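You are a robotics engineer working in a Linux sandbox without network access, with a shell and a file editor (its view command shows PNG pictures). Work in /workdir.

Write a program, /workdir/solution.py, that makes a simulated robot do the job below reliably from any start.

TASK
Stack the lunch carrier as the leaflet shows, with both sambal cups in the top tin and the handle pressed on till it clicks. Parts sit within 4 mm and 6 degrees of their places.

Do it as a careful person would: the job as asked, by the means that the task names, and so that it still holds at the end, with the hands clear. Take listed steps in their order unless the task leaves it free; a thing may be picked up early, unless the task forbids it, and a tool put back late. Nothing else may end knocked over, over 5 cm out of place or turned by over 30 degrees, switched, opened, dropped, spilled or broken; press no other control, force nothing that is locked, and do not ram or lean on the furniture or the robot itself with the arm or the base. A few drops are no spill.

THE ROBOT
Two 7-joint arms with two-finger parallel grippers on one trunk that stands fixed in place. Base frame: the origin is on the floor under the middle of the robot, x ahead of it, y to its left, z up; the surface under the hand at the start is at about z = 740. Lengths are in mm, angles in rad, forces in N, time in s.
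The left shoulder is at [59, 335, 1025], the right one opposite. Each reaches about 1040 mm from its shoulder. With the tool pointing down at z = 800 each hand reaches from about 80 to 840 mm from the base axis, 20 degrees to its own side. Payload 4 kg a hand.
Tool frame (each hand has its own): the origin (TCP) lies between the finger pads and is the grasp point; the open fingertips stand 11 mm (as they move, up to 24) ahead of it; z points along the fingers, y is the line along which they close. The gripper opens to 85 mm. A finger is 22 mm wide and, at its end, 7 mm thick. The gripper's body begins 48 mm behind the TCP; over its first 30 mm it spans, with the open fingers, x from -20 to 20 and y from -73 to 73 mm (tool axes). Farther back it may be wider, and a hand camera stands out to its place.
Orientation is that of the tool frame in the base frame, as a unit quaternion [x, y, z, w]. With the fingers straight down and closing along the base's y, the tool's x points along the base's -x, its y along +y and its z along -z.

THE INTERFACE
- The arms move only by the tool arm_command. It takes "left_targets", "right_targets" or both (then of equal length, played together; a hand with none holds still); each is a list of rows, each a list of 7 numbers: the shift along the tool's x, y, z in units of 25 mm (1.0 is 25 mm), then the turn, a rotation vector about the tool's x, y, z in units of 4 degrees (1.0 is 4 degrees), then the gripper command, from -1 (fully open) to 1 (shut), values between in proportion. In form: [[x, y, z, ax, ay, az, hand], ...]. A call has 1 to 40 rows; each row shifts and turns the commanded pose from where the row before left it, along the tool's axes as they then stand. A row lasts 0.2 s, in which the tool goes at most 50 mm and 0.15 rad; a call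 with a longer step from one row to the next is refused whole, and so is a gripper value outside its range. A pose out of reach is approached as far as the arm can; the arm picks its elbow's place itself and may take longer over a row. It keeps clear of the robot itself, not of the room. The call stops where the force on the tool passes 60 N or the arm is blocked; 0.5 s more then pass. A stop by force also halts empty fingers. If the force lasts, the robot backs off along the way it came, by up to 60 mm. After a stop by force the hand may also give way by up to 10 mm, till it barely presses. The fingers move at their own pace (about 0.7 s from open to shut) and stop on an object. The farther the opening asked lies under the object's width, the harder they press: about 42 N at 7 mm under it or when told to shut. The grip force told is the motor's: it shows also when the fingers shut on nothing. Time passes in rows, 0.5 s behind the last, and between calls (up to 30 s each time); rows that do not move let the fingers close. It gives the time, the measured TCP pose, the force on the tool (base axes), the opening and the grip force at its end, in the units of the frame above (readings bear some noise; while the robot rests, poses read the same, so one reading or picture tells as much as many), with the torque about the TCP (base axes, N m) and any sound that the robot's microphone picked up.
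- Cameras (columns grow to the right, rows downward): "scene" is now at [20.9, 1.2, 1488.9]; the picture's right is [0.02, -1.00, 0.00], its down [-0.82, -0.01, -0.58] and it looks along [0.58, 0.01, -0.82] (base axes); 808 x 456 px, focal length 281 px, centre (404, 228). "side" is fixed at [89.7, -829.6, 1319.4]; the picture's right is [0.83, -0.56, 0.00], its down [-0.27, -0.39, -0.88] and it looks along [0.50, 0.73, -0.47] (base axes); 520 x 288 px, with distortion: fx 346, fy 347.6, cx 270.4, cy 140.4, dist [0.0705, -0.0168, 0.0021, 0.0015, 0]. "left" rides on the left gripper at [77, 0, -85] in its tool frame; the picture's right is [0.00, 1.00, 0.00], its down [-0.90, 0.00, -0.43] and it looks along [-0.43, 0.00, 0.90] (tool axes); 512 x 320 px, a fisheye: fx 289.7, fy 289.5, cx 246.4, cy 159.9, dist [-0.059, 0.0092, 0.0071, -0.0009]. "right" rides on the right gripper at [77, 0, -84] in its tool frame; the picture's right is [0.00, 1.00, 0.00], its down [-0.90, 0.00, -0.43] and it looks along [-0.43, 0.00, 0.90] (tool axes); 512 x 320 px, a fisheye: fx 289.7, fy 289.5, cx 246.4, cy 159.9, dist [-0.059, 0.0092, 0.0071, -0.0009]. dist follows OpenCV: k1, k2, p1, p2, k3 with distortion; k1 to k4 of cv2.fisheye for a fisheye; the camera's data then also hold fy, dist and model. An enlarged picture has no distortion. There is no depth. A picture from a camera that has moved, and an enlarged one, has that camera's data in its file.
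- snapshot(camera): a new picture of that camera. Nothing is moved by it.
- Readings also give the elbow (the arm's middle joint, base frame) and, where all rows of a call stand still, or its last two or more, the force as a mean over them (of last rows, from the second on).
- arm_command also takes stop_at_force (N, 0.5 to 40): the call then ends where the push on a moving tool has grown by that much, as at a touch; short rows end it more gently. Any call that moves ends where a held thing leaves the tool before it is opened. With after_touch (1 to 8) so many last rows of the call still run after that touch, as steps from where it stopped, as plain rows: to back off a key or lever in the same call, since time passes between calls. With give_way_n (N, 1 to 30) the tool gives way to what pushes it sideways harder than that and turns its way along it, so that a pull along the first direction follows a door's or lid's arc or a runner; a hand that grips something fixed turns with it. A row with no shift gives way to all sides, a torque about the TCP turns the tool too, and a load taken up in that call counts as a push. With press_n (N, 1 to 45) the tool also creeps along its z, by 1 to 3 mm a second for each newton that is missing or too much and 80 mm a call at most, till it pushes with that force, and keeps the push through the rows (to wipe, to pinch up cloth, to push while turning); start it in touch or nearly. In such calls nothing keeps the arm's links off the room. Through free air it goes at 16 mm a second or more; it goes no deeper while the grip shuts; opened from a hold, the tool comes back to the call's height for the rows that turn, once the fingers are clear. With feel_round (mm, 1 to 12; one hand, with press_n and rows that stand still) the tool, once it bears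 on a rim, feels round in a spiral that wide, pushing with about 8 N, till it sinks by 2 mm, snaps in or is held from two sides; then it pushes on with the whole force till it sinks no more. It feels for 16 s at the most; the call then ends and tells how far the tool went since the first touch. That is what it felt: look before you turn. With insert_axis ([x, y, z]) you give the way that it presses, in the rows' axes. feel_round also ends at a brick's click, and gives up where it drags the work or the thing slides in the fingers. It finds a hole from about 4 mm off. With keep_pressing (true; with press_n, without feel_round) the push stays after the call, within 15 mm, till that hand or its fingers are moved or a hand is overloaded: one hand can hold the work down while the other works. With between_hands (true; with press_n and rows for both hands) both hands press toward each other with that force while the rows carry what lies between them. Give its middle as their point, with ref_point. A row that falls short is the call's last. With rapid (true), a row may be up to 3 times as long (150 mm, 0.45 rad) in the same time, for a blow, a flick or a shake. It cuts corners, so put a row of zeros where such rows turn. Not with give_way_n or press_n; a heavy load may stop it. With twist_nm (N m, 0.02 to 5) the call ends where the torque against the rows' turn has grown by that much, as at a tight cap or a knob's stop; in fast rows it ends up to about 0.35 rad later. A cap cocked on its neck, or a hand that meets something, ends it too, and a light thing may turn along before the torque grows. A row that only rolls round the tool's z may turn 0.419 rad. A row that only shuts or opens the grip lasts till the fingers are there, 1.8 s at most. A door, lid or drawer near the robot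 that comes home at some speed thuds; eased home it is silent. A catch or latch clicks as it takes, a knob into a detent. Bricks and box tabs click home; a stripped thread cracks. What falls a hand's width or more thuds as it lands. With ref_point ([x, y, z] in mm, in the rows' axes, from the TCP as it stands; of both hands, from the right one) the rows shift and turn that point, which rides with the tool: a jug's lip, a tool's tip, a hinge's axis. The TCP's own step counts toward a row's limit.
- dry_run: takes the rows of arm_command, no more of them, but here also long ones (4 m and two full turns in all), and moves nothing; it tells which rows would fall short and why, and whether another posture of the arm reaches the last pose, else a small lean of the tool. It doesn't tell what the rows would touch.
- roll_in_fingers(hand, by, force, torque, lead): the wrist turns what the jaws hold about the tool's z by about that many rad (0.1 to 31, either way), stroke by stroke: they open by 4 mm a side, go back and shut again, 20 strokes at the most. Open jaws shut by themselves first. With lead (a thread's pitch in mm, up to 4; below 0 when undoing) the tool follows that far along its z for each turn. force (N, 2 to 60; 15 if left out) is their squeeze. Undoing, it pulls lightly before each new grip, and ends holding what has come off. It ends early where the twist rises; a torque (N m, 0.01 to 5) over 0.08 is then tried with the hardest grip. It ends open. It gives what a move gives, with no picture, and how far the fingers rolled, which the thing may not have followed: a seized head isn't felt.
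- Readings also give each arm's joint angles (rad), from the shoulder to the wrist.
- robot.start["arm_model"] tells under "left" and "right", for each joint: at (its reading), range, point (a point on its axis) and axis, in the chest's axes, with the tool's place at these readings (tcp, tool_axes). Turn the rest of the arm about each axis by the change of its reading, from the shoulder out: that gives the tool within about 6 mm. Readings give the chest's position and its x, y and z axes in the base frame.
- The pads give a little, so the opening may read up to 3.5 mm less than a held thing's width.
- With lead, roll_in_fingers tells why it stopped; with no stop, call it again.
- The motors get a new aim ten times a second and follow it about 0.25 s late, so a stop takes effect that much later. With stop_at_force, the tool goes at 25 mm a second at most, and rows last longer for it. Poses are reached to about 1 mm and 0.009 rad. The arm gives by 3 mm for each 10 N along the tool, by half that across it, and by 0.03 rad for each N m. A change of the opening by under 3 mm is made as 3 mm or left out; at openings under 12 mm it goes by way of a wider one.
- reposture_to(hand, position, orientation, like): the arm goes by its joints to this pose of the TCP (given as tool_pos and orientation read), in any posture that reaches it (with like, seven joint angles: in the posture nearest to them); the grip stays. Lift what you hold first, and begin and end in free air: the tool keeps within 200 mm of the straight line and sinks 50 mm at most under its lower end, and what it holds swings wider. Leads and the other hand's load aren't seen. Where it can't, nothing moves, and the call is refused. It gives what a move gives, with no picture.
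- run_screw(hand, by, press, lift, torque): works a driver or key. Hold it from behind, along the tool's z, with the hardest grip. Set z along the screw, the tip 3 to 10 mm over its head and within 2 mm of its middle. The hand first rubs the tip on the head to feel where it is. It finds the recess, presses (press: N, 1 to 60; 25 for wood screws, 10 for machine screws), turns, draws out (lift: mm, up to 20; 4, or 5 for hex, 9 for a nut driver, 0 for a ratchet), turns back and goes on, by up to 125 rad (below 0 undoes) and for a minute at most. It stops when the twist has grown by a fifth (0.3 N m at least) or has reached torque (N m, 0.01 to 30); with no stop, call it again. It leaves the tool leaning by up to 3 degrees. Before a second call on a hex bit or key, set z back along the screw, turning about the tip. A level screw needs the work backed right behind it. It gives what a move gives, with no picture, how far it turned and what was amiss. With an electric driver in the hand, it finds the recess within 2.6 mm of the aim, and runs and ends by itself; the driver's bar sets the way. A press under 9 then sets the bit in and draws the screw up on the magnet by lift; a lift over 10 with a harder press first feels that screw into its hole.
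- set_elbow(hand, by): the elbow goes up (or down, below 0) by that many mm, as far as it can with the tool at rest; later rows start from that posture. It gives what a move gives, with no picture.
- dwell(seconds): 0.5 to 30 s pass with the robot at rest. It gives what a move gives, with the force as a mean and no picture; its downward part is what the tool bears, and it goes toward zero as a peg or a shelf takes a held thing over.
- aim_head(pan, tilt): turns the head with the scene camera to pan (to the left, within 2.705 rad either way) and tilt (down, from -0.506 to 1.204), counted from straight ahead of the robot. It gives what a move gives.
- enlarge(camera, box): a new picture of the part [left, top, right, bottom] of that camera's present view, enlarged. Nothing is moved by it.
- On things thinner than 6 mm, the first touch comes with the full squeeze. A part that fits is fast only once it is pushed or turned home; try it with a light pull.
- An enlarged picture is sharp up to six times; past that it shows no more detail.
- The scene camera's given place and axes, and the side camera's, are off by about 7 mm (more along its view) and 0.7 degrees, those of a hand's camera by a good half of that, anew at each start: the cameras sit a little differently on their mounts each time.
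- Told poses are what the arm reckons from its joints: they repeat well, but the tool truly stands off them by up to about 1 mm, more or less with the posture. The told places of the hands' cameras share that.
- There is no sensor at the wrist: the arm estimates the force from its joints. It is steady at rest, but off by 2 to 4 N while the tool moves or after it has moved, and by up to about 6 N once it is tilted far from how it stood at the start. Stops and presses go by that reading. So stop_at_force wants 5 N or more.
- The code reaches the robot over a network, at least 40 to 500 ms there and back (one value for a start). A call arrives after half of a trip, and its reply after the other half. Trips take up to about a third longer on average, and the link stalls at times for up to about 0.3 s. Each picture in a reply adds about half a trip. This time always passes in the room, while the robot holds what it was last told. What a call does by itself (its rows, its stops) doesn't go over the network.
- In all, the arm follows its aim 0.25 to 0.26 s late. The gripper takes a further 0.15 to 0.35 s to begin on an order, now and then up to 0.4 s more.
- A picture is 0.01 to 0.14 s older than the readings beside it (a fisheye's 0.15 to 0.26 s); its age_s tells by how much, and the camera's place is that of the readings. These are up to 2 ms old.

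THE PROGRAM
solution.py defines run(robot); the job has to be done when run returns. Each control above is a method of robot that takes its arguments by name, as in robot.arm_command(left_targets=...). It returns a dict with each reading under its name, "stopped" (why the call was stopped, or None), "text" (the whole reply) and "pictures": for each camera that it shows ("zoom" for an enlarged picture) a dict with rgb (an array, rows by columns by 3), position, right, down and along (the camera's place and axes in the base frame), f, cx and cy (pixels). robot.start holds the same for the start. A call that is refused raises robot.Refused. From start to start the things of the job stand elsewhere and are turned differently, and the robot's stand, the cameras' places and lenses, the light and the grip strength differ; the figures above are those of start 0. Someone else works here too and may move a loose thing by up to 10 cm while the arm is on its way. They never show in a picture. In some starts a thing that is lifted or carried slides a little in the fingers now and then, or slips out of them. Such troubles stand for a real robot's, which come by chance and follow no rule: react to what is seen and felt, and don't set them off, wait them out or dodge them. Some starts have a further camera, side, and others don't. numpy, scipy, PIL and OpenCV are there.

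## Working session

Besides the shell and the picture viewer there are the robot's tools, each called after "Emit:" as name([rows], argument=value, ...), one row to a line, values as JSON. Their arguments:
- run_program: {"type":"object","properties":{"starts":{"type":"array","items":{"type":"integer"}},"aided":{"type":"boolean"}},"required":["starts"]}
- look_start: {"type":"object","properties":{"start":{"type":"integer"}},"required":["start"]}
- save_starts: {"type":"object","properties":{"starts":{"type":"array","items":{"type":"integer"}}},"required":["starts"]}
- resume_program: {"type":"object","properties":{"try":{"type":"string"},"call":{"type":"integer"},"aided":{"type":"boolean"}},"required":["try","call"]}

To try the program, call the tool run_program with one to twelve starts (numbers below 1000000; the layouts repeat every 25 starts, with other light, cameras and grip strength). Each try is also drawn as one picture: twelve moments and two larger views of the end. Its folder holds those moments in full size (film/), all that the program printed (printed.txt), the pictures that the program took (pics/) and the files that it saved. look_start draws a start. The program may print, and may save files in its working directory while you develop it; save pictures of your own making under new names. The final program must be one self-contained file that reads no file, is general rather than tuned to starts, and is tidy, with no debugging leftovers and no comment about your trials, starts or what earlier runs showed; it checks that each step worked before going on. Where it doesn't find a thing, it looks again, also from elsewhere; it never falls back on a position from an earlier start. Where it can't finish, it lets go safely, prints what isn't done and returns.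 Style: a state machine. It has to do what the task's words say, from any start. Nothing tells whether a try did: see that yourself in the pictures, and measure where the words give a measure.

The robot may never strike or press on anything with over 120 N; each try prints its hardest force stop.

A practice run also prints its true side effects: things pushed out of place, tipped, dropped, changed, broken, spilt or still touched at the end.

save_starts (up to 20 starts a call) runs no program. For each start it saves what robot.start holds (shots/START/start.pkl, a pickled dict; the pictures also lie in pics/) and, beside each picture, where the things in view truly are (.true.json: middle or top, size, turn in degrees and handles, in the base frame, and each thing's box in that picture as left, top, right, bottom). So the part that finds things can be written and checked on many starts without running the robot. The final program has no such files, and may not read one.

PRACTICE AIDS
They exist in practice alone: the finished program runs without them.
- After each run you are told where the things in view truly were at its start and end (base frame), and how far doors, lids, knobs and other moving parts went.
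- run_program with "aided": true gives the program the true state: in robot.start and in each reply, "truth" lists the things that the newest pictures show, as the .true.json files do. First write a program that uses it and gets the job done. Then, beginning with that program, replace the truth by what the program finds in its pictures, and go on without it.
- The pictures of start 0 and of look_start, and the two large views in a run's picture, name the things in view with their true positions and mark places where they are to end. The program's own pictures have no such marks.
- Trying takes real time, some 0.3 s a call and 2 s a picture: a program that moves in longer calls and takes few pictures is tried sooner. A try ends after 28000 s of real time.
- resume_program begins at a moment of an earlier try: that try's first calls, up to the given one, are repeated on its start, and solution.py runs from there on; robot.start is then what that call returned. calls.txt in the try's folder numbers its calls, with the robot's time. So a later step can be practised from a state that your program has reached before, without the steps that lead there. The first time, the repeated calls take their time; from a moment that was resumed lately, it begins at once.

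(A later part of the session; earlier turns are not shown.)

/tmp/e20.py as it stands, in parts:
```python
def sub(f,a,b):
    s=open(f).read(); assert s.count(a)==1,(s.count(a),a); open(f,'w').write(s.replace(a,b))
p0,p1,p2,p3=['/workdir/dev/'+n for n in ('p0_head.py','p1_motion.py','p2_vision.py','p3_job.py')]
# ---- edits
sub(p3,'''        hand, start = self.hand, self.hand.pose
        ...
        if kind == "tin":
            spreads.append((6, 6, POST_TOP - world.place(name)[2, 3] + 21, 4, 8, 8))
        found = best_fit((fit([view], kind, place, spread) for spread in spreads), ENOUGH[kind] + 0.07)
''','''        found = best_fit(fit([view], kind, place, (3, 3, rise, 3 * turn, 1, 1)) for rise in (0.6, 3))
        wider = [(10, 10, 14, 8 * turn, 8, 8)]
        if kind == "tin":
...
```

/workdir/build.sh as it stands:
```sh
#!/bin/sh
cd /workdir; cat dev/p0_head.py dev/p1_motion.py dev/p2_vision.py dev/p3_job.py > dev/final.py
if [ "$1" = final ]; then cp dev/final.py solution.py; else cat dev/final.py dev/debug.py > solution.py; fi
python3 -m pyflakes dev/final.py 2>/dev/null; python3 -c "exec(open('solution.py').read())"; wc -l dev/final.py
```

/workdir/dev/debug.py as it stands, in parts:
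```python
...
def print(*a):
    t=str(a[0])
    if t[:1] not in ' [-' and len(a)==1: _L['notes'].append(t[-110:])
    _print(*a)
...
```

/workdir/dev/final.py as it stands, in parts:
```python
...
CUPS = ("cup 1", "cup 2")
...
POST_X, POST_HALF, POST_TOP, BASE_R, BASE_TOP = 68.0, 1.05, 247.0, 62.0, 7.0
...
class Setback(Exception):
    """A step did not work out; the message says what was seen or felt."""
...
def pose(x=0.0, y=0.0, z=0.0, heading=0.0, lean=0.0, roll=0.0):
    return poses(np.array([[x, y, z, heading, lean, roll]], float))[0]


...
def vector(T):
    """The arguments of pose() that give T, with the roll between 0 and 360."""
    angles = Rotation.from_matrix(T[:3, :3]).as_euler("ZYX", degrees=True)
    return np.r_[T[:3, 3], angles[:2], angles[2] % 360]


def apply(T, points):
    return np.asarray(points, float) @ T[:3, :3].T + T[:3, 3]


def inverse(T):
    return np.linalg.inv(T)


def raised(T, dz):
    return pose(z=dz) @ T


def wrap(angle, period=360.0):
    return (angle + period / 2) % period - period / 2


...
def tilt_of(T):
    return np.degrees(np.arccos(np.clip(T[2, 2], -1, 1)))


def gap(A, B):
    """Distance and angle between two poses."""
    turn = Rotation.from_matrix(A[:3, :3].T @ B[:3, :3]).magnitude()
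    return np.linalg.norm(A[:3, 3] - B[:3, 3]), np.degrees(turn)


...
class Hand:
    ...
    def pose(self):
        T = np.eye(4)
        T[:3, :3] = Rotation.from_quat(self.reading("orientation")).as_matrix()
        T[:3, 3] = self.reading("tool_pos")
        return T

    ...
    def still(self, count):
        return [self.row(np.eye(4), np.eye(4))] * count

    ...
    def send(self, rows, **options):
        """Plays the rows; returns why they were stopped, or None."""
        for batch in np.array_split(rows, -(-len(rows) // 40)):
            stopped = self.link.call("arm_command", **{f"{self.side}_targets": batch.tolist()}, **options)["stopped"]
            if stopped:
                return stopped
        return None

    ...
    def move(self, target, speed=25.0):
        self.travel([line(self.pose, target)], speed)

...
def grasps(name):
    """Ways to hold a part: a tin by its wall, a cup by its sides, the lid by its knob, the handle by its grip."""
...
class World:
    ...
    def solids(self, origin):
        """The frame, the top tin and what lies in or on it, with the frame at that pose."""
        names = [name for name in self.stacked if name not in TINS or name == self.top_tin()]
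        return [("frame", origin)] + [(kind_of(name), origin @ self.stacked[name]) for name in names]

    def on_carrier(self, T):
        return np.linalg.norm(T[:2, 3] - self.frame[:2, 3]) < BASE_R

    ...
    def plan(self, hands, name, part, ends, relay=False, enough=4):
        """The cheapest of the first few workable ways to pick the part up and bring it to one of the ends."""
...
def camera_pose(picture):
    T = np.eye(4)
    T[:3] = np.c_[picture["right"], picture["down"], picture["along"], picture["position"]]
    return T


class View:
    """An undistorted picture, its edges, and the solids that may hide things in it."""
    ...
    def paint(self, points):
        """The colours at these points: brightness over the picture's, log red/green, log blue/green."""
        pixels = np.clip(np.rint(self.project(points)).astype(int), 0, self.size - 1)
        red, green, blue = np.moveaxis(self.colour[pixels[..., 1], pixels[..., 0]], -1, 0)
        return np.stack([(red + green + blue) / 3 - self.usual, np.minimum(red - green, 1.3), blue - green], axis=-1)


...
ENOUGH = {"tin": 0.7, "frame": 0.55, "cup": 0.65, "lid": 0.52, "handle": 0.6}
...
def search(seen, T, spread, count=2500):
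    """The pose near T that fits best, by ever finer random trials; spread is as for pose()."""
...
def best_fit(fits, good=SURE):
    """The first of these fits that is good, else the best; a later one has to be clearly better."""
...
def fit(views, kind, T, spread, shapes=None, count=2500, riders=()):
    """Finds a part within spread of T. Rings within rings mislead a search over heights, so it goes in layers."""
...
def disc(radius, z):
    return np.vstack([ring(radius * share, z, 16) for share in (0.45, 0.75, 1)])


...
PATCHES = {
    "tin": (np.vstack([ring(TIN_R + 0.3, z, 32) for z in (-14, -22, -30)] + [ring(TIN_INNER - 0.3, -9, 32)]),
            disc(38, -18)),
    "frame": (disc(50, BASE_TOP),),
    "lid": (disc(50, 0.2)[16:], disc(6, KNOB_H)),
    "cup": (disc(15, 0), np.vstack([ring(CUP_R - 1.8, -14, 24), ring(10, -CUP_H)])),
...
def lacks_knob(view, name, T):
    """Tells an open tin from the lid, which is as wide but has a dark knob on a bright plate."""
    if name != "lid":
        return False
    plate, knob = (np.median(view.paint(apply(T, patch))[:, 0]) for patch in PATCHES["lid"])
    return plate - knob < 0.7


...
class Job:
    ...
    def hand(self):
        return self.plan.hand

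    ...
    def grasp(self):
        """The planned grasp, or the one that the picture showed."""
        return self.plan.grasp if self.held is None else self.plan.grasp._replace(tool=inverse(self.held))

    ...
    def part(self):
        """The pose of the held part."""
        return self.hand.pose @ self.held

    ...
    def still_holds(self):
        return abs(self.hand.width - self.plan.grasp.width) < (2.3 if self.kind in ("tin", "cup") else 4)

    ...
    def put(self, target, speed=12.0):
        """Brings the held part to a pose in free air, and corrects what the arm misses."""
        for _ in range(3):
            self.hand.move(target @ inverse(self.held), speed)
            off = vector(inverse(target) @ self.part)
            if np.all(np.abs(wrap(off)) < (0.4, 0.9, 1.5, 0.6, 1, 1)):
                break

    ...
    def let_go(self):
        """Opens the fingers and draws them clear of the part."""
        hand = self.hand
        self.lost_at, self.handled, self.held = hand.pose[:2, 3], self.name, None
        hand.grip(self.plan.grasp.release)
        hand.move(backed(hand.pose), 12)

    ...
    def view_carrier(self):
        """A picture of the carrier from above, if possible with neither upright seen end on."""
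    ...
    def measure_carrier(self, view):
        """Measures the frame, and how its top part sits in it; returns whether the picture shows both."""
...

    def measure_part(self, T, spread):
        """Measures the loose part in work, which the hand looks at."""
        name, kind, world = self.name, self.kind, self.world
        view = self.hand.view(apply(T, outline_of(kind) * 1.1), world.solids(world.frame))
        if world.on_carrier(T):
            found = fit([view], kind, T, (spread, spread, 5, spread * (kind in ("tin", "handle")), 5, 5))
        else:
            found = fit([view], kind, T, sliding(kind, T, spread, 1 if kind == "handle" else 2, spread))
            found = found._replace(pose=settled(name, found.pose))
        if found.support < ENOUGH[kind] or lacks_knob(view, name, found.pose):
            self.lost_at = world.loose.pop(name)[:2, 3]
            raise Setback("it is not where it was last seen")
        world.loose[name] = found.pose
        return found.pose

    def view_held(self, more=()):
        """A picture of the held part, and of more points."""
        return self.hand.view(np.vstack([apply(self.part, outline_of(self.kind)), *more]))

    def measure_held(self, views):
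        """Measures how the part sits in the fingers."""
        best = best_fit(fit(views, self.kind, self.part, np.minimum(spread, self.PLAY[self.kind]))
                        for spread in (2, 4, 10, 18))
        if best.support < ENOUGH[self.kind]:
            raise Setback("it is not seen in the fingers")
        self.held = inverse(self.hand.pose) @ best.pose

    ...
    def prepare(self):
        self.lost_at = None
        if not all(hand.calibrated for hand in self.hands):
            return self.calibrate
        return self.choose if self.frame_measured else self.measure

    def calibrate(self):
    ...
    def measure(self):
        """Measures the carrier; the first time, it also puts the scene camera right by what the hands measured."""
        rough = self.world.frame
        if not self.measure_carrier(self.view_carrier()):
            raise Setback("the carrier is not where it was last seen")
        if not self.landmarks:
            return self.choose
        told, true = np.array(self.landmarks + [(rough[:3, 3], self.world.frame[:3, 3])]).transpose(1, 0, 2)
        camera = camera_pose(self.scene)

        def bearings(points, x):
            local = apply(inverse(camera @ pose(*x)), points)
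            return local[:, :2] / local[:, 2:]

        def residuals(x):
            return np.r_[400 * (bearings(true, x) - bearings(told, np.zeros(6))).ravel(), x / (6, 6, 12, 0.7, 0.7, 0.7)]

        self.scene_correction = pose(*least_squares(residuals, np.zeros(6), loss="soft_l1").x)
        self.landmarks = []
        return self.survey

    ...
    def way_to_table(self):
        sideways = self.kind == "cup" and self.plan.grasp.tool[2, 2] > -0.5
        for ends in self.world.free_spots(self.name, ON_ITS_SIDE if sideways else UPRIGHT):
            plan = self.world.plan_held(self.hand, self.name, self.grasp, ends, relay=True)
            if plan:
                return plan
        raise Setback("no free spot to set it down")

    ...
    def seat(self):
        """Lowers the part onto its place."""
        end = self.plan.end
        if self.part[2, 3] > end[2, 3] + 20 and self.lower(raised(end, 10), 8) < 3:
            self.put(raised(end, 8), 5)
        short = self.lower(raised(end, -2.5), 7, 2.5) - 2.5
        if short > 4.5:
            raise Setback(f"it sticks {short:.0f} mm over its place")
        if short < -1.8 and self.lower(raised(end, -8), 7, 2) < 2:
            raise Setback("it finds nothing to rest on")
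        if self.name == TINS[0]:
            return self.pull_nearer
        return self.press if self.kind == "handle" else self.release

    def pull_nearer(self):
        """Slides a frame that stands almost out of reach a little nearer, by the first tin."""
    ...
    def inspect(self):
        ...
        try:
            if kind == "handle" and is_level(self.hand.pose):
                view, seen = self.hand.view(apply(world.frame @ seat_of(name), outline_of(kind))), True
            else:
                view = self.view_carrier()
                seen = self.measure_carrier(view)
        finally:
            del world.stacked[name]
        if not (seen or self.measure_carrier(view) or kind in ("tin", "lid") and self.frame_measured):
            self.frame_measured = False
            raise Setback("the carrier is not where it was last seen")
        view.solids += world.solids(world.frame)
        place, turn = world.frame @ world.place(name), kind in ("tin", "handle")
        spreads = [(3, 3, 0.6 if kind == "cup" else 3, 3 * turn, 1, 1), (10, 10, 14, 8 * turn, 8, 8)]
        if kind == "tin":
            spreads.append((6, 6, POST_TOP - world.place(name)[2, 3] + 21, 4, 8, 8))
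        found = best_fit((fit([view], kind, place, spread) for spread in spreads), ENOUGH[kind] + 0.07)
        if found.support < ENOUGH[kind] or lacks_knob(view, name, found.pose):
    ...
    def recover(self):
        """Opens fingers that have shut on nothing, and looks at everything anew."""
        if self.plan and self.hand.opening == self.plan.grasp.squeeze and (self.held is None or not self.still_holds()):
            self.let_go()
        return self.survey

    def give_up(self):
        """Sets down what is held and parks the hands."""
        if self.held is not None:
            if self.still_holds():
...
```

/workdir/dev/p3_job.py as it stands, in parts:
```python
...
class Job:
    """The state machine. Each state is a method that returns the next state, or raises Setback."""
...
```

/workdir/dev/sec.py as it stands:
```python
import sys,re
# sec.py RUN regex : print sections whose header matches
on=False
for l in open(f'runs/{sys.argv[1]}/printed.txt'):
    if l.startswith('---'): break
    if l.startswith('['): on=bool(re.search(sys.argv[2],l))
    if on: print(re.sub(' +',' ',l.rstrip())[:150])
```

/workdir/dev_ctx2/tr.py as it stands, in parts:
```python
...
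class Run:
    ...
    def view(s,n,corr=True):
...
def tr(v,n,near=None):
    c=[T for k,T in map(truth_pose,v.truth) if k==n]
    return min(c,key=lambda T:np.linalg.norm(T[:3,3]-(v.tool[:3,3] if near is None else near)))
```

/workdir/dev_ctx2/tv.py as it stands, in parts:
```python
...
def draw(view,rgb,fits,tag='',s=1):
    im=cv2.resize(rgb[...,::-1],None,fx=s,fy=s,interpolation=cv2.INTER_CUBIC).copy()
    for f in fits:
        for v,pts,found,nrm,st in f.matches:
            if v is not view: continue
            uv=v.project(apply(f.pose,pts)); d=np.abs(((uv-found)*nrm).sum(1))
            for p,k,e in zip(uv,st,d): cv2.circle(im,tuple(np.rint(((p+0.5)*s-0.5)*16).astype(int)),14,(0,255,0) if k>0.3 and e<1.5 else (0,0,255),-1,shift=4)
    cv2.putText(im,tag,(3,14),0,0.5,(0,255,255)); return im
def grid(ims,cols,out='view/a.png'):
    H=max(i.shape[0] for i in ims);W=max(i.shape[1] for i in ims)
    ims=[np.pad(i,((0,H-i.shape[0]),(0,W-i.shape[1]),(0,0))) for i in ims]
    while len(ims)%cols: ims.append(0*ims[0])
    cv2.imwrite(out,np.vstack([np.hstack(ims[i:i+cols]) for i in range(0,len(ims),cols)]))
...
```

```bash
cd /workdir && cat > dev/t27.py <<'EOF'
exec(open('dev/tr.py').read()); exec(open('dev/p3_job.py').read())
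R=Run('runs/019_start1003'); ims=[]
for n in (229,231,251):
    v=R.view(n); T=tr(v,'lid'); f=fit([v],'lid',T,(4,4,2,0,0,0))
    print(n,f.support,[np.median(v.paint(apply(f.pose,p))[:,0]).round(2) for p in PATCHES['lid']])
    ims.append(draw(v,v.rgb,[f],str(n)))
d='runs/018_start1003/pics/'
mount=inverse(R.view(231).tool)@R.view(231).told
for n in (278,281,294):
    p=json.load(open(d+f'{n}_zoom.json')); p['rgb']=cv2.imread(d+f'{n}_zoom.png')[...,::-1].copy()
    tool=camera_pose(p)@inverse(mount)
    v=View(p,R.corr['right'],[(21.7,tool)])
    g=grasps('lid')[2]; T=tool@inverse(g.tool)
    print(n,'tool',vector(tool).round(1),'nominal',wrap(vector(T),1e5).round(1))
    for s in (2,4,10,18):
        f=fit([v],'lid',T,np.minimum(s,Job.PLAY['lid'])); print('   ',s,round(f.support,2),wrap(vector(inverse(T)@f.pose)).round(1),f.pose[:3,3].round(1),round(tilt_of(f.pose),1))
    ims.append(draw(v,p['rgb'],[f],str(n)))
    if n>278:
        v.solids.append(('lid',f.pose))
        t=fit([v],'tin',pose(640,57,958,24),(10,10,1.2,8,0,0)); print('   tin',round(t.support,2),vector(t.pose).round(1))
grid(ims,3)
EOF
python dev/t27.py; python -c "
import cv2; m=cv2.imread('/workdir/view/a.png'); print(m.shape)"
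```

```text
229 1.0 [np.float32(0.91), np.float32(-0.06)]
231 1.0 [np.float32(0.99), np.float32(0.3)]
251 0.9917355371900827 [np.float32(0.9), np.float32(-0.55)]
278 tool [ 497.4 -395.6  795.4   89.4   29.8  179.7] nominal [ 497.4 -403.   767.3   89.5   -0.2  359.8]
    2 0.64 [-2.3  0.2 -3.3  0.   0.9  1.5] [ 497.3 -405.3  764. ] 1.6
    4 0.98 [-3.4 -0.4 -5.  -0.   0.6  0.4] [ 497.9 -406.4  762.3] 0.9
    10 0.98 [-3.4 -0.4 -5.  -0.   0.6  0.4] [ 497.9 -406.4  762.3] 0.9
    18 0.98 [-3.4 -0.4 -5.  -0.   0.6  0.4] [ 497.9 -406.4  762.3] 0.9
281 tool [ 674.4   57.  1039.1  178.9   29.3  180.1] nominal [ 681.5   56.8 1011.   178.8   -0.7    0.1]
    2 0.53 [-2.1 -1.3 -1.7 -0.   3.1 -1.3] [ 683.6   58.  1009.3] 2.8
    4 0.67 [-2.2 -0.9 -5.2 -0.  -0.3 -0.4] [ 683.7   57.6 1005.9] 1.4
    10 0.68 [-3.5 -0.3 -5.8  0.   0.7  0.7] [ 685.    57.  1005.2] 1.2
    18 0.68 [-3.5 -0.3 -5.8  0.   0.7  0.7] [ 685.    57.  1005.2] 1.2
   tin 0.9 [641.7  57.  957.9  22.9   0.    0. ]
294 tool [ 675.7   58.9 1031.7 -162.3   19.6  180.2] nominal [ 677.9   59.5 1002.8 -162.4  -10.4    0.2]
    2 0.32 [ 3.1  2.2 -2.8  0.   3.3  1.9] [ 675.2   56.3 1000.5] 7.5
    4 0.56 [ 1.6  0.4 -4.8 -0.   5.3 -1.9] [675.7  58.3 998.3] 5.5
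    10 0.6 [ -3.    1.1 -13.   -0.    5.7   2.2] [678.9  58.6 989.4] 5.3
    18 0.79 [ -5.9  -0.4 -17.    0.    5.9   0.2] [680.4  60.7 985. ] 4.6
   tin 0.23 [653.6  56.8 958.2  15.2   0.    0. ]
(1024, 1536, 3)
```

View /workdir/view/a.png

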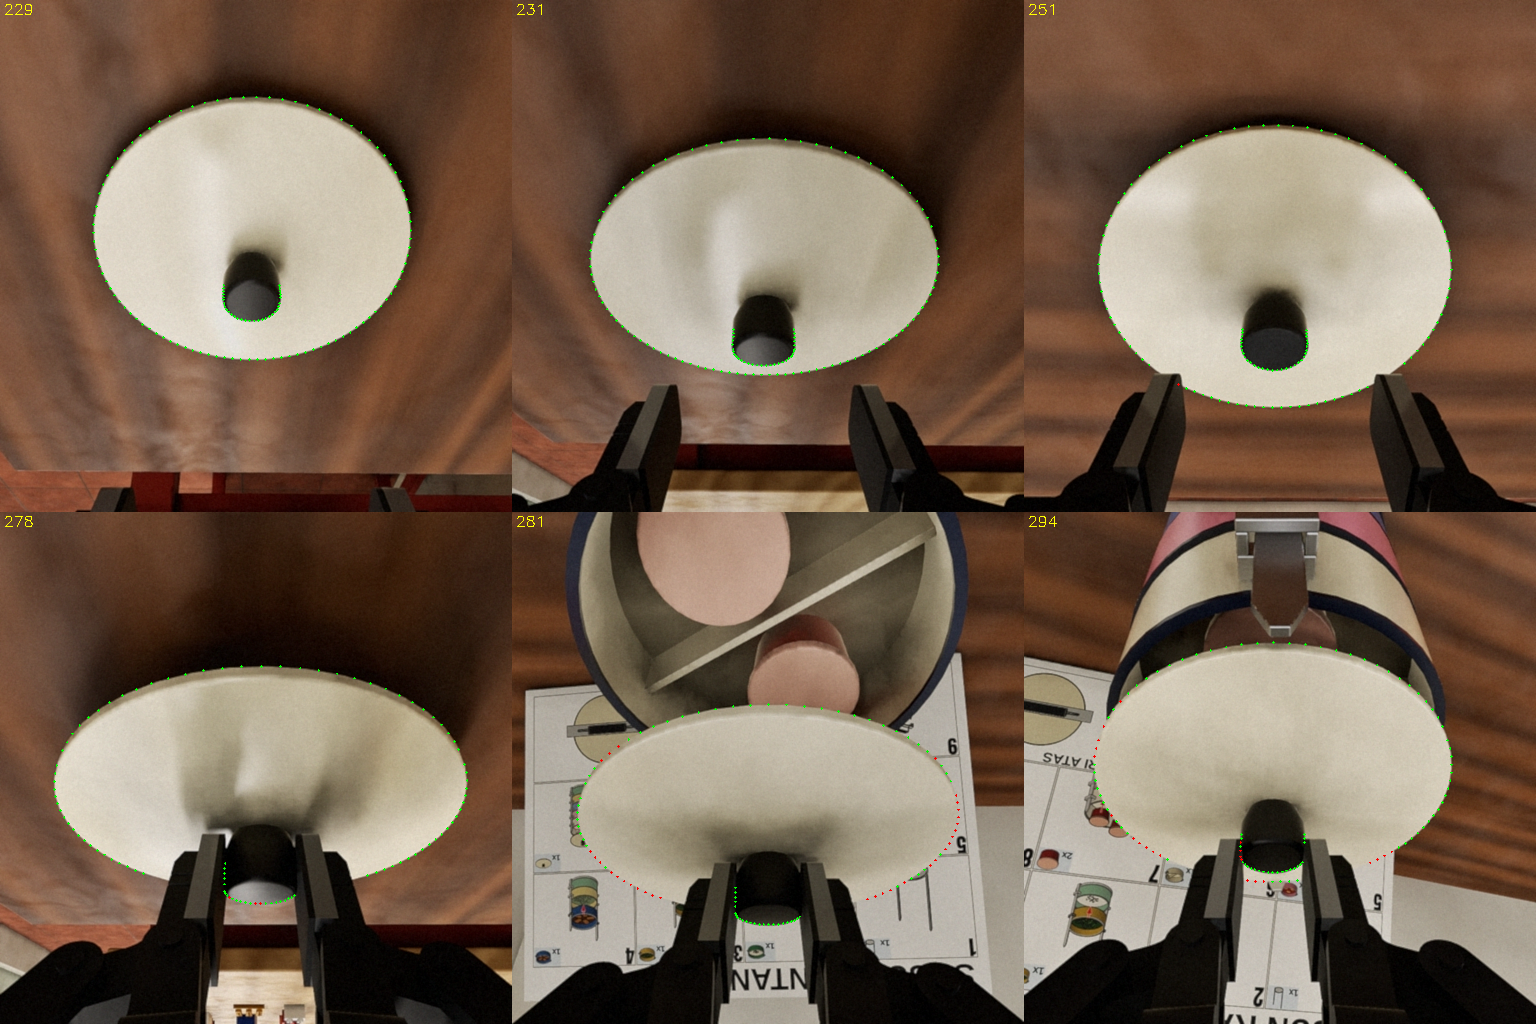

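```bash
cd /workdir
cat dev/slips.py; cat > dev/slides.py <<'EOF'
import sys,re,glob,numpy as np
# slides seen by measure_held: the last fit of a held part in take/align/thread/set_down
for d in sys.argv[1:]:
    st=''; last={}
    for l in open(d+'/printed.txt'):
        if l.startswith('['): st=l.split('] ')[1].strip()
        m=re.search(r'fit#(\d+) (\w+) s(\d+)\.0 sup ([\d.]+) d \[(.*?)\]',l)
        if m and re.search('take|align|thread|set_down',st) and m[2]!='frame':
            k=(st,m[1]); 
            if k not in last or float(m[4])>last[k][0]+.03: last[k]=(float(m[4]),np.array(m[5].split(),float))
    for k,(s,v) in last.items():
        if np.linalg.norm(v[:3])>4 or np.abs(v[3:]).max()>5: print(d[5:],k,s,v)
EOF
python dev/slides.py runs/01[1-79]_*
```

```text
import sys,pickle,glob,numpy as np
np.set_printoptions(suppress=True,precision=1,linewidth=200)
for d in sorted(glob.glob('runs/*_start*')):
    try: st,C=pickle.load(open(f'{d}/calls.pkl','rb'))
    except Exception: continue
    for i,(c,ar,r) in enumerate(C):
        if 'left the tool' in (r.get('stopped') or ''):
            s='left' if 'left_targets' in ar else 'right'
            p=[x[2] for x in C[:i] if s+'_tool_pos' in x[2]][-1]
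            print(d,i+1,r['stopped'][11:18],'from',np.array(p[s+'_tool_pos']),'to',np.array(r[s+'_tool_pos']),'w',p[s+'_grip_width'],r[s+'_grip_width'],'gf',p[s+'_grip_force'],'dt',round(r['time']-p['time'],1),r.get('heard'))
012_start16 ('cup 1 take', '179') 0.98 [ 0.   0.9 -2.4 -0.   8.1 -0.3]
012_start7 ('cup 1 take', '186') 0.98 [ 0.5  0.7 -2.5 -0.   5.4 -0.5]
012_start7 ('cup 2 set_down', '210') 0.97 [-0.3 -0.2 -6.3  0.  -0.6  0.9]
013_start6 ('cup 2 align', '231') 0.88 [-0.1 -0.3 -5.3 -0.  -0.2  0.3]
014_start2 ('cup 1 take', '34') 0.98 [ 0.1 -1.4 -1.8 -0.1 -2.9 10.5]
```

```bash
cd /workdir && cat > solution.py <<'EOF'
def run(robot):
    s = robot.start
    print({k: s[k] for k in s if k.startswith("right_") and "joint" not in k}, s.get("stopped"))
    r = robot.snapshot(camera="right")
    for t in r["truth"]:
        if any(k in t["name"] for k in ("lid", "frame", "cup")):
            print(t["name"], t["centre"], t.get("tilt"), t.get("yaw"))
EOF
```

```text
(no output)
```

Emit:
resume_program(try="018_start1003", call=244, aided=true)

```text
start 1003: the program ran to its end; ended at 573 s after 1 calls; force stops 0; side effects: rantang lid is still touched; picture: runs/020_start1003/film.png
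truly, at the start (base frame, mm): lunch carrier frame middle [640.0, 56.0, 863.0], turned 24.0 degrees; green lunch tin middle [601.0, -132.0, 763.0], turned -90.0 degrees; yellow lunch tin middle [469.0, 465.0, 763.0], turned -51.0 degrees; blue lunch tin middle [436.0, -65.0, 763.0], turned 113.0 degrees; pink lunch tin middle [585.0, 259.0, 763.0], turned 115.0 degrees; cream lunch tin middle [415.0, 226.0, 763.0], turned 83.0 degrees; sambal cup middle [728.0, -220.0, 753.0], turned 139.0 degrees; sambal cup middle [444.0, -252.0, 753.0], turned -81.0 degrees; lunch carrier lid middle [497.0, -402.0, 756.0], turned 104.0 degrees; lunch carrier handle middle [653.0, 491.0, 749.0], turned 114.0 degrees; lunch carrier leaflet middle [895.0, 29.0, 873.0], turned -85.0 degrees
truly, at the end (base frame, mm): lunch carrier frame middle [640.0, 57.0, 863.0], turned 29.0 degrees; green lunch tin middle [640.0, 57.0, 767.0], turned -150.0 degrees; yellow lunch tin middle [640.0, 58.0, 809.0], turned -150.0 degrees; blue lunch tin middle [640.0, 57.0, 851.0], turned 29.0 degrees; pink lunch tin middle [640.0, 57.0, 893.0], turned 30.0 degrees; cream lunch tin middle [641.0, 57.0, 935.0], turned 29.0 degrees; sambal cup middle [616.0, 42.0, 932.0], turned 127.0 degrees; sambal cup middle [668.0, 71.0, 932.0], turned -6.0 degrees; lunch carrier lid middle [643.0, 56.0, 1002.0], turned -169.0 degrees; lunch carrier handle middle [653.0, 491.0, 749.0], turned 114.0 degrees; lunch carrier leaflet middle [895.0, 29.0, 873.0], turned -85.0 degrees
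{'right_tool_pos': [639.0, 55.9, 1028.6], 'right_orientation': [0.009, 0.985, -0.002, 0.171], 'right_contact_force': [3.1, -1.1, 1.3], 'right_torque': [0.41, 0.6, 0.15], 'right_grip_width': 21.7, 'right_grip_force': 34.0, 'right_elbow': [351.9, -197.1, 1296.9]} None
lunch carrier frame [640.0, 57.0, 863.0] 0 29.0
sambal cup [616.0, 42.0, 932.0] 0 127.0
sambal cup [668.0, 71.0, 932.0] 0 -6.0
lunch carrier lid [643.0, 56.0, 1002.0] 8 -169.0
```

Emit:
resume_program(try="018_start1003", call=246, aided=true)

```text
start 1003: the program ran to its end; ended at 578 s after 1 calls; force stops 0; side effects: rantang lid is still touched; picture: runs/021_start1003/film.png
truly, at the start (base frame, mm): lunch carrier frame middle [640.0, 56.0, 863.0], turned 24.0 degrees; green lunch tin middle [601.0, -132.0, 763.0], turned -90.0 degrees; yellow lunch tin middle [469.0, 465.0, 763.0], turned -51.0 degrees; blue lunch tin middle [436.0, -65.0, 763.0], turned 113.0 degrees; pink lunch tin middle [585.0, 259.0, 763.0], turned 115.0 degrees; cream lunch tin middle [415.0, 226.0, 763.0], turned 83.0 degrees; sambal cup middle [728.0, -220.0, 753.0], turned 139.0 degrees; sambal cup middle [444.0, -252.0, 753.0], turned -81.0 degrees; lunch carrier lid middle [497.0, -402.0, 756.0], turned 104.0 degrees; lunch carrier handle middle [653.0, 491.0, 749.0], turned 114.0 degrees; lunch carrier leaflet middle [895.0, 29.0, 873.0], turned -85.0 degrees
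truly, at the end (base frame, mm): lunch carrier frame middle [640.0, 57.0, 863.0], turned 29.0 degrees; green lunch tin middle [640.0, 57.0, 767.0], turned -150.0 degrees; yellow lunch tin middle [640.0, 58.0, 809.0], turned -150.0 degrees; blue lunch tin middle [640.0, 57.0, 851.0], turned 29.0 degrees; pink lunch tin middle [640.0, 57.0, 893.0], turned 30.0 degrees; cream lunch tin middle [642.0, 57.0, 935.0], turned 29.0 degrees; sambal cup middle [617.0, 42.0, 932.0], turned 127.0 degrees; sambal cup middle [668.0, 71.0, 932.0], turned -6.0 degrees; lunch carrier lid middle [643.0, 57.0, 968.0], turned -170.0 degrees; lunch carrier handle middle [653.0, 491.0, 749.0], turned 114.0 degrees; lunch carrier leaflet middle [895.0, 29.0, 873.0], turned -85.0 degrees
{'right_tool_pos': [638.4, 57.2, 995.0], 'right_orientation': [0.008, 0.986, -0.004, 0.169], 'right_contact_force': [2.9, 0.3, 1.8], 'right_torque': [0.1, 0.45, -0.07], 'right_grip_width': 21.7, 'right_grip_force': 34.0, 'right_elbow': [359.9, -201.1, 1289.9]} stopped in row 6 (right hand): the force on the tool changed by as much as was asked; the commanded pose now lies on the row's line, as far along as the tool got
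lunch carrier frame [640.0, 57.0, 863.0] 0 29.0
sambal cup [617.0, 42.0, 932.0] 0 127.0
sambal cup [668.0, 71.0, 932.0] 0 -6.0
lunch carrier lid [643.0, 57.0, 968.0] 0 -170.0
```

```bash
cd /workdir && ./build.sh; cat > dev/t28.py <<'EOF'
exec(open('dev/tr.py').read()); exec(open('dev/p3_job.py').read())
R=Run('runs/019_start1003'); ims=[]
d='runs/018_start1003/pics/'
mount=inverse(R.view(231).tool)@R.view(231).told
def get(n):
    p=json.load(open(d+f'{n}_zoom.json')); p['rgb']=cv2.imread(d+f'{n}_zoom.png')[...,::-1].copy()
    tool=camera_pose(p)@inverse(mount)
    v=View(p,R.corr['right'],[(21.7,tool)]); v.rgb=p['rgb']; return v,tool
v,tool=get(278); T=tool@inverse(grasps('lid')[2].tool)
held=inverse(tool)@fit([v],'lid',T,np.minimum(4,Job.PLAY['lid'])).pose
v,tool=get(281); print('strong',v.strong); rng=np.random.default_rng(0); bad=None
for k in range(8):
    T=tool@held@pose(*rng.normal(size=3)*0.2)
    for s in (2,4,10,18):
        f=fit([v],'lid',T,np.minimum(s,Job.PLAY['lid'])); e=wrap(vector(inverse(T)@f.pose)).round(1)
        if k==0 or abs(e[4])>4: print(k,s,round(f.support,2),e)
        if abs(e[4])>7: bad=f
        if k==0 and s==2: good=f
grid([draw(v,v.rgb,[f],'',1.3) for f in (good,bad) if f],2)
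EOF
python dev/t28.py
```

```text
1792 dev/final.py
strong 0.045
0 2 0.68 [-0.1  0.1 -0.9 -0.   0.1  0.3]
0 4 0.68 [-0.1  0.2 -0.9  0.   0.1  0.3]
0 10 0.68 [-0.1  0.2 -0.9  0.   0.1  0.3]
0 18 0.68 [-0.1  0.1 -0.9  0.   0.1  0.3]
1 18 0.72 [ 3.1 -1.3 11.7  0.   9.9 -1.5]
6 18 0.71 [ 3.  -1.6 11.2  0.   9.1 -1.3]
7 18 0.73 [ 2.8 -1.3 11.7  0.   9.9 -1.5]
```

View /workdir/view/a.png

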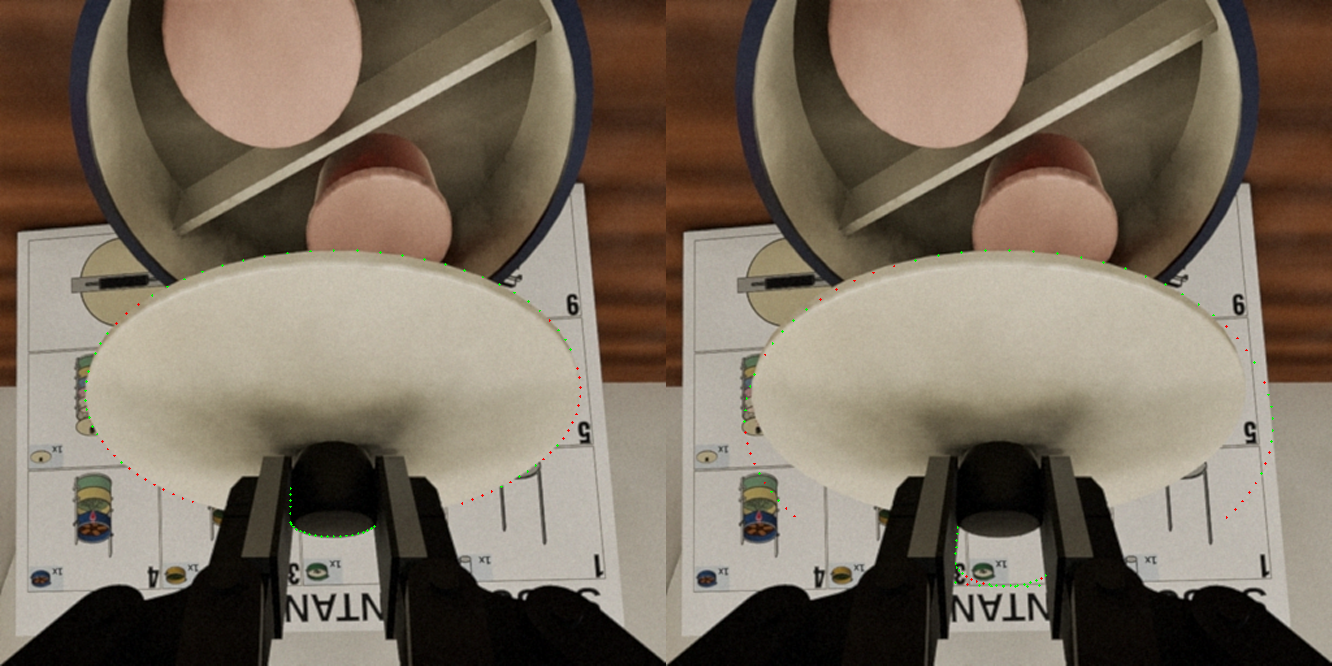

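```bash
cd /workdir && for r in runs/01[1-379]_*; do echo -n "$(basename $r) "; python dev/sec.py $(basename $r) 'lid (choose|align)' | grep -E 'plan|fit.*(lid s2|tin s4)' | sed -E 's/ end.*//; s/fit#[0-9]+ //; s/ d \[[^]]*\]//; s/ plan (left|right) [0-9.]+//' | tr '\n' ' ' | cut -c1-170; echo; done
```

```text
011_start0  lean 30.0  tin s4 sup 0.78 err [1.5 1. 0. ] -0.1 

011_start10 
011_start19  lean 15.0  lean 15.0  tin s4 sup 0.95 err [ 0.1 -0.4 0. ] -0.1 

011_start21  lean 0.0  tin s4 sup 0.98 err [-0.5 -0.8 0. ] 0.1 

012_start10  lean 15.0  lid s2.0 sup 0.80 err [0. 0.1 0.4] 0.0  tin s4 sup 0.90 err [-0.3 0.3 0.2] -0.9 

012_start11  lean 15.0  lid s2.0 sup 0.81 err [ 0.9 0.6 -0.1] 0.0  tin s4 sup 0.94 err [0.6 0.7 0.4] -0.4 

012_start16  lean 30.0  lid s2.0 sup 0.87 err [ 0.3 -0.8 -0.3] -0.0  tin s4 sup 0.63 err [-0.7 -1.3 -1. ] 0.1 

012_start21  lean 0.0  lid s2.0 sup 1.00 err [-0.4 -1. 0.1] 0.0  tin s4 sup 0.95 err [-0.2 -0.5 -0.4] -0.4 

012_start3  lean 30.0  lid s2.0 sup 0.65 err [-0.8 0.3 0.4] -0.0  tin s4 sup 0.65 err [-1.4 0.9 -0.6] -0.3  lean 15.0  lid s2.0 sup 0.71 err [ 0.8 0. -0. ] 0.0  tin s4 sup 0.84 err 

012_start7  lean 30.0  lid s2.0 sup 0.85 err [ 0.9 0.6 -0.3] 0.0  tin s4 sup 0.92 err [1. 0.3 0.1] 0.3 

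013_start1  lean 15.0  lid s2.0 sup 0.88 err [ 0.7 0.8 -0.3] 0.0  tin s4 sup 0.88 err [-0.3 0.6 -0.4] -0.4 

013_start2 
013_start4  lean 15.0  lid s2.0 sup 0.91 err [ 0.7 1.4 -0.4] 0.0  tin s4 sup 0.96 err [ 0.1 0.7 -0.5] -0.0 

013_start5  lean 15.0  lid s2.0 sup 0.89 err [ 0.7 0.5 -0. ] -0.0  tin s4 sup 0.72 err [0.2 0.1 0.1] 0.2 

013_start6  lean 30.0  lid s2.0 sup 0.70 err [ 1.6 -0.5 0.1] 0.0  tin s4 sup 0.90 err [ 0.3 -1.2 -0.8] -0.4 

013_start8  lean 15.0  lid s2.0 sup 0.87 err [ 0.9 0.7 -0.6] 0.0  tin s4 sup 0.92 err [ 0.9 1.4 -0.2] -0.8 

017_start102  lean 15.0  lid s2.0 sup 0.94 err [ 0.1 -0.2 0.3] -0.0  tin s4 sup 0.88 err [-0. 0.4 0.2] 0.2 

017_start109  lean 0.0  lid s2.0 sup 0.98 err [ 0.2 -1.6 -0.5] -0.0  tin s4 sup 0.85 err [ 0. -1.2 -0.4] -0.1 

017_start112  lean 15.0  lid s2.0 sup 0.97 err [1.7 1.4 0. ] -0.0  tin s4 sup 0.85 err [ 1.4 0.7 -0.5] -0.5 

017_start113  lean 15.0  lid s2.0 sup 0.86 err [ 1. -0.4 -0.1] -0.0  tin s4 sup 0.90 err [ 1.1 -0.5 0.3] -0.7 

017_start114  lean 15.0  lid s2.0 sup 0.83 err [1.1 0.3 0.4] 0.0  tin s4 sup 0.82 err [ 0.7 -0.7 0.4] 0.3 

017_start115  lean 15.0  lid s2.0 sup 0.88 err [1.3 2.1 0.1] -0.0  tin s4 sup 0.83 err [ 0.9 1.5 -0. ] -0.0 

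017_start117  lean 15.0  lid s2.0 sup 0.85 err [ 0.1 1.1 -0.4] -0.0  tin s4 sup 0.69 err [-0.2 -0.3 -0.1] -0.4 

017_start118  lean 15.0  lid s2.0 sup 0.95 err [ 1.5 0.4 -0.8] 0.0  tin s4 sup 0.94 err [ 0.3 0.8 -1.5] -0.5 

017_start120  lean 0.0  lid s2.0 sup 0.99 err [-0.4 -1.5 -0.8] -0.0  tin s4 sup 0.68 err [-0.8 -1.6 -1.1] -0.5 

017_start122  lean 15.0  lid s2.0 sup 0.89 err [-0.3 0.2 -0.2] -0.0  tin s4 sup 0.89 err [-0.5 0.3 0.1] 0.1 

017_start123  lean 15.0  lid s2.0 sup 0.77 err [ 0.5 0.1 -0.1] -0.0  tin s4 sup 0.85 err [-0.6 0.1 -0.6] -0.3 

017_start124  lean 15.0  lid s2.0 sup 0.74 err [ 0.6 -0.9 -0. ] 0.0  tin s4 sup 0.87 err [ 0.3 -0.1 -0.3] -0.5 

019_start1003  lean 30.0  lean 30.0  lean 15.0  lid s2.0 sup 0.78 err [ 0. 0.2 -0.3] 0.0  tin s4 sup 0.89 err [-0.4 0.4 0.2] 0.1 
```

```bash
cd /workdir && cat > dev/t29.py <<'EOF'
# knob test on lid pictures and on open cream tins
exec(open('dev/tr.py').read()); exec(open('dev/p3_job.py').read())
A=[];B=[]
for d in sys.argv[1:]:
    try: R=Run(d)
    except Exception: continue
    st=''; ns={}
    for l in open(d+'/printed.txt'):
        if l.startswith('['): st=l
        m=re.search(r'fit#(\d+) ',l)
        if m and re.search(r'\] lid (look|inspect)',st): ns[int(m[1])]='lid'
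        if m and re.search(r'\] (cup 2|cream) inspect',st): ns[int(m[1])]='cream'
    for n,k in ns.items():
        v=R.view(n)
        try: T=tr(v,k)
        except Exception: continue
        if k=='cream': T=raised(T,2)
        else:
            f=fit([v],'lid',T,(3,3,1,0,0,0),count=300); T=f.pose
            if f.support<0.5: continue
        plate=np.median(v.paint(apply(T,PATCHES['lid'][0]))[:,0])
        kn=[plate-np.median(v.paint(apply(T,disc(6,z)))[:,0]) for z in (24,14)]
        (A if k=='lid' else B).append((kn[0],max(kn)))
print('lid',len(A),np.percentile(A,[0,5,50],axis=0).round(2).T); print('tin',len(B),np.percentile(B,[50,95,100],axis=0).round(2).T)
EOF
timeout 550 python dev/t29.py runs/01[2379]_*
```

```text
lid 79 [[0.68 0.93 1.41]
 [1.16 1.22 1.55]]
tin 56 [[-0.18  0.38  0.6 ]
 [-0.05  0.41  0.75]]
```

```bash
cd /workdir && cat > /tmp/e22.py <<'EOF'
exec(open('/tmp/e20.py').read().split('# ---- edits')[0])
sub(p2,'''    """Tells an open tin from the lid, which is as wide but has a dark knob on a bright plate."""
    if name != "lid":
        return False
    plate, knob = (np.median(view.paint(apply(T, patch))[:, 0]) for patch in PATCHES["lid"])
    return plate - knob < 0.7
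''','''    """Tells an open tin from the lid, which has a knob on a bright plate: dark on top or, in a glare, at its side."""
    if name != "lid":
        return False
    plate, top, side = (np.median(view.paint(apply(T, patch))[:, 0]) for patch in (*PATCHES["lid"], disc(6, 14)))
    return plate - min(top, side) < 0.88
''')
sub(p3,'''        """Measures how the part sits in the fingers."""
        best = best_fit(fit(views, self.kind, self.part, np.minimum(spread, self.PLAY[self.kind]))
                        for spread in (2, 4, 10, 18))
        if best.support < ENOUGH[self.kind]:
''','''        """Measures how the part sits in the fingers; the farther a fit has it moved, the better that fit has to be."""
        def weighed(spread):
            found = fit(views, self.kind, self.part, np.minimum(spread, self.PLAY[self.kind]))
            return found._replace(support=found.support - max(0, sum(gap(found.pose, self.part)) - 6) / 130)

        best = best_fit(map(weighed, (2, 4, 10, 18)))
        if best.support < ENOUGH[self.kind]:
''')
sub(p3,'''        """Lowers the part onto its place."""
''','''        """Lowers the part onto its place. If it stops short, it may have slid in the fingers and is measured anew."""
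''')
sub(p3,'''        if short > 4.5:
            raise Setback(f"it sticks {short:.0f} mm over its place")
''','''        if short > 4.5:
            self.measure_held([self.view_held()])
            self.hand.move(raised(self.hand.pose, 8), 5)
            self.tries["seat"] += 1
            if self.tries["seat"] % 3 == 0:
                raise Setback(f"it sticks {short:.0f} mm over its place")
            self.put(raised(end, self.part[2, 3] - end[2, 3]), 5)
            return self.seat
''')
sub(p3,'''        """Opens fingers that have shut on nothing, and looks at everything anew."""
        if self.plan and self.hand.opening == self.plan.grasp.squeeze and (self.held is None or not self.still_holds()):
            self.let_go()
        return self.survey
''','''        """Opens fingers that have shut on nothing, and looks at everything anew."""
        if self.held is not None and self.still_holds():
            with suppress(Setback):
                self.measure_held([self.view_held()])
        elif self.plan and self.hand.opening == self.plan.grasp.squeeze:
            self.let_go()
        return self.survey
''')
sub(p3,'''        return self.choose if self.frame_measured else self.measure
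''','''        # A part that lies askew on the carrier hides it, and is taken off first.
        hidden = self.name in self.world.loose and self.world.on_carrier(self.world.loose[self.name])
        return self.choose if self.frame_measured or hidden else self.measure
''')
sub(p3,'''        if not (seen or self.measure_carrier(view) or kind in ("tin", "lid") and self.frame_measured):
''','''        if not (seen or self.measure_carrier(view) or kind in ("tin", "lid")):
''')
sub(p3,'''            spreads.append((6, 6, POST_TOP - world.place(name)[2, 3] + 21, 4, 8, 8))
''','''            spreads.append((6, 6, POST_TOP - world.place(name)[2, 3] + 21, 4, 8, 8))
        elif kind == "lid":
            spreads.append((30, 30, 7, 0, 10, 10))
''')
sub(p3,'''        rough = self.world.frame
        if not self.measure_carrier(self.view_carrier()):
            raise Setback("the carrier is not where it was last seen")
        if not self.landmarks:
            return self.choose
''','''        rough, view = self.world.frame, self.view_carrier()
        if not self.measure_carrier(view):
            raise Setback("the carrier is not where it was last seen")
        strays = self.stray_cups(view)
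        if strays and self.held is not None:
            self.plan, self.frame_measured = self.way_to_table(), False
            return self.carry
        for name, T in strays.items():
            del self.world.stacked[name]
            self.world.loose[name] = T
        if not self.landmarks:
            return self.choose
''')
sub(p3,'''    def measure_part(self, T, spread):
''','''    def stray_cups(self, view):
        """The poses of the cups that have slid from their places in the open top tin."""
        world, strays = self.world, {}
        for name in CUPS:
            if name in world.stacked and "lid" not in world.stacked:
                place = world.frame @ world.place(name)
                found = fit([view], "cup", place, (10, 14, 0.6, 0, 1, 1))
                if found.support > ENOUGH["cup"] and np.linalg.norm(found.pose[:2, 3] - place[:2, 3]) > 3.5:
                    strays[name] = found.pose
        return strays

    def measure_part(self, T, spread):
''')
EOF
python /tmp/e22.py && ./build.sh && awk 'length>120 {print FILENAME": "FNR": "length}' dev/p*.py
```

```text
1826 dev/final.py
```

```bash
cd /workdir && cat > dev/x3.py <<'EOF'


# ---- EXPERIMENT: injected errors to exercise the recovery paths
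_done=Counter()
_seat=Job.seat
def seat(self):
    n=self.name
    if n in('pink','cup 2') and not _done[n]:
        _done[n]+=1; print('   X wrong hold'); self.held=inverse(self.hand.pose)@raised(self.part,9)
    if n=='cup 1' and not _done[n]:
        _done[n]+=1; print('   X cup aside'); self.plan=self.plan._replace(end=self.world.frame@pose(0,6,0)@inverse(self.world.frame)@self.plan.end); _done['blind']=1
    if n=='lid':
        _done[n]+=1
        if _done[n]==1: print('   X setback with lid held'); raise Setback('X injected')
        if _done[n]==2:
            print('   X drop askew'); self.put(self.world.frame@pose(2,13,0)@inverse(self.world.frame)@raised(self.plan.end,14),5); self.hand.send([self.hand.still(1)[0][:6]+[-0.2]]); raise Setback('X injected')
        if _done[n]==3: print('   X wrong hold'); self.held=inverse(self.hand.pose)@pose(3,0,11)@self.part
    return _seat(self)
Job.seat=seat
_insp=Job.inspect
def inspect(self):
    if _done['blind']:
        _done['blind']=0; self.world.stacked[self.name]=self.world.place(self.name); self.lost_at=None; return self.survey
    return _insp(self)
Job.inspect=inspect
EOF
./build.sh && cat dev/x3.py >> solution.py
```

```text
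1826 dev/final.py
```

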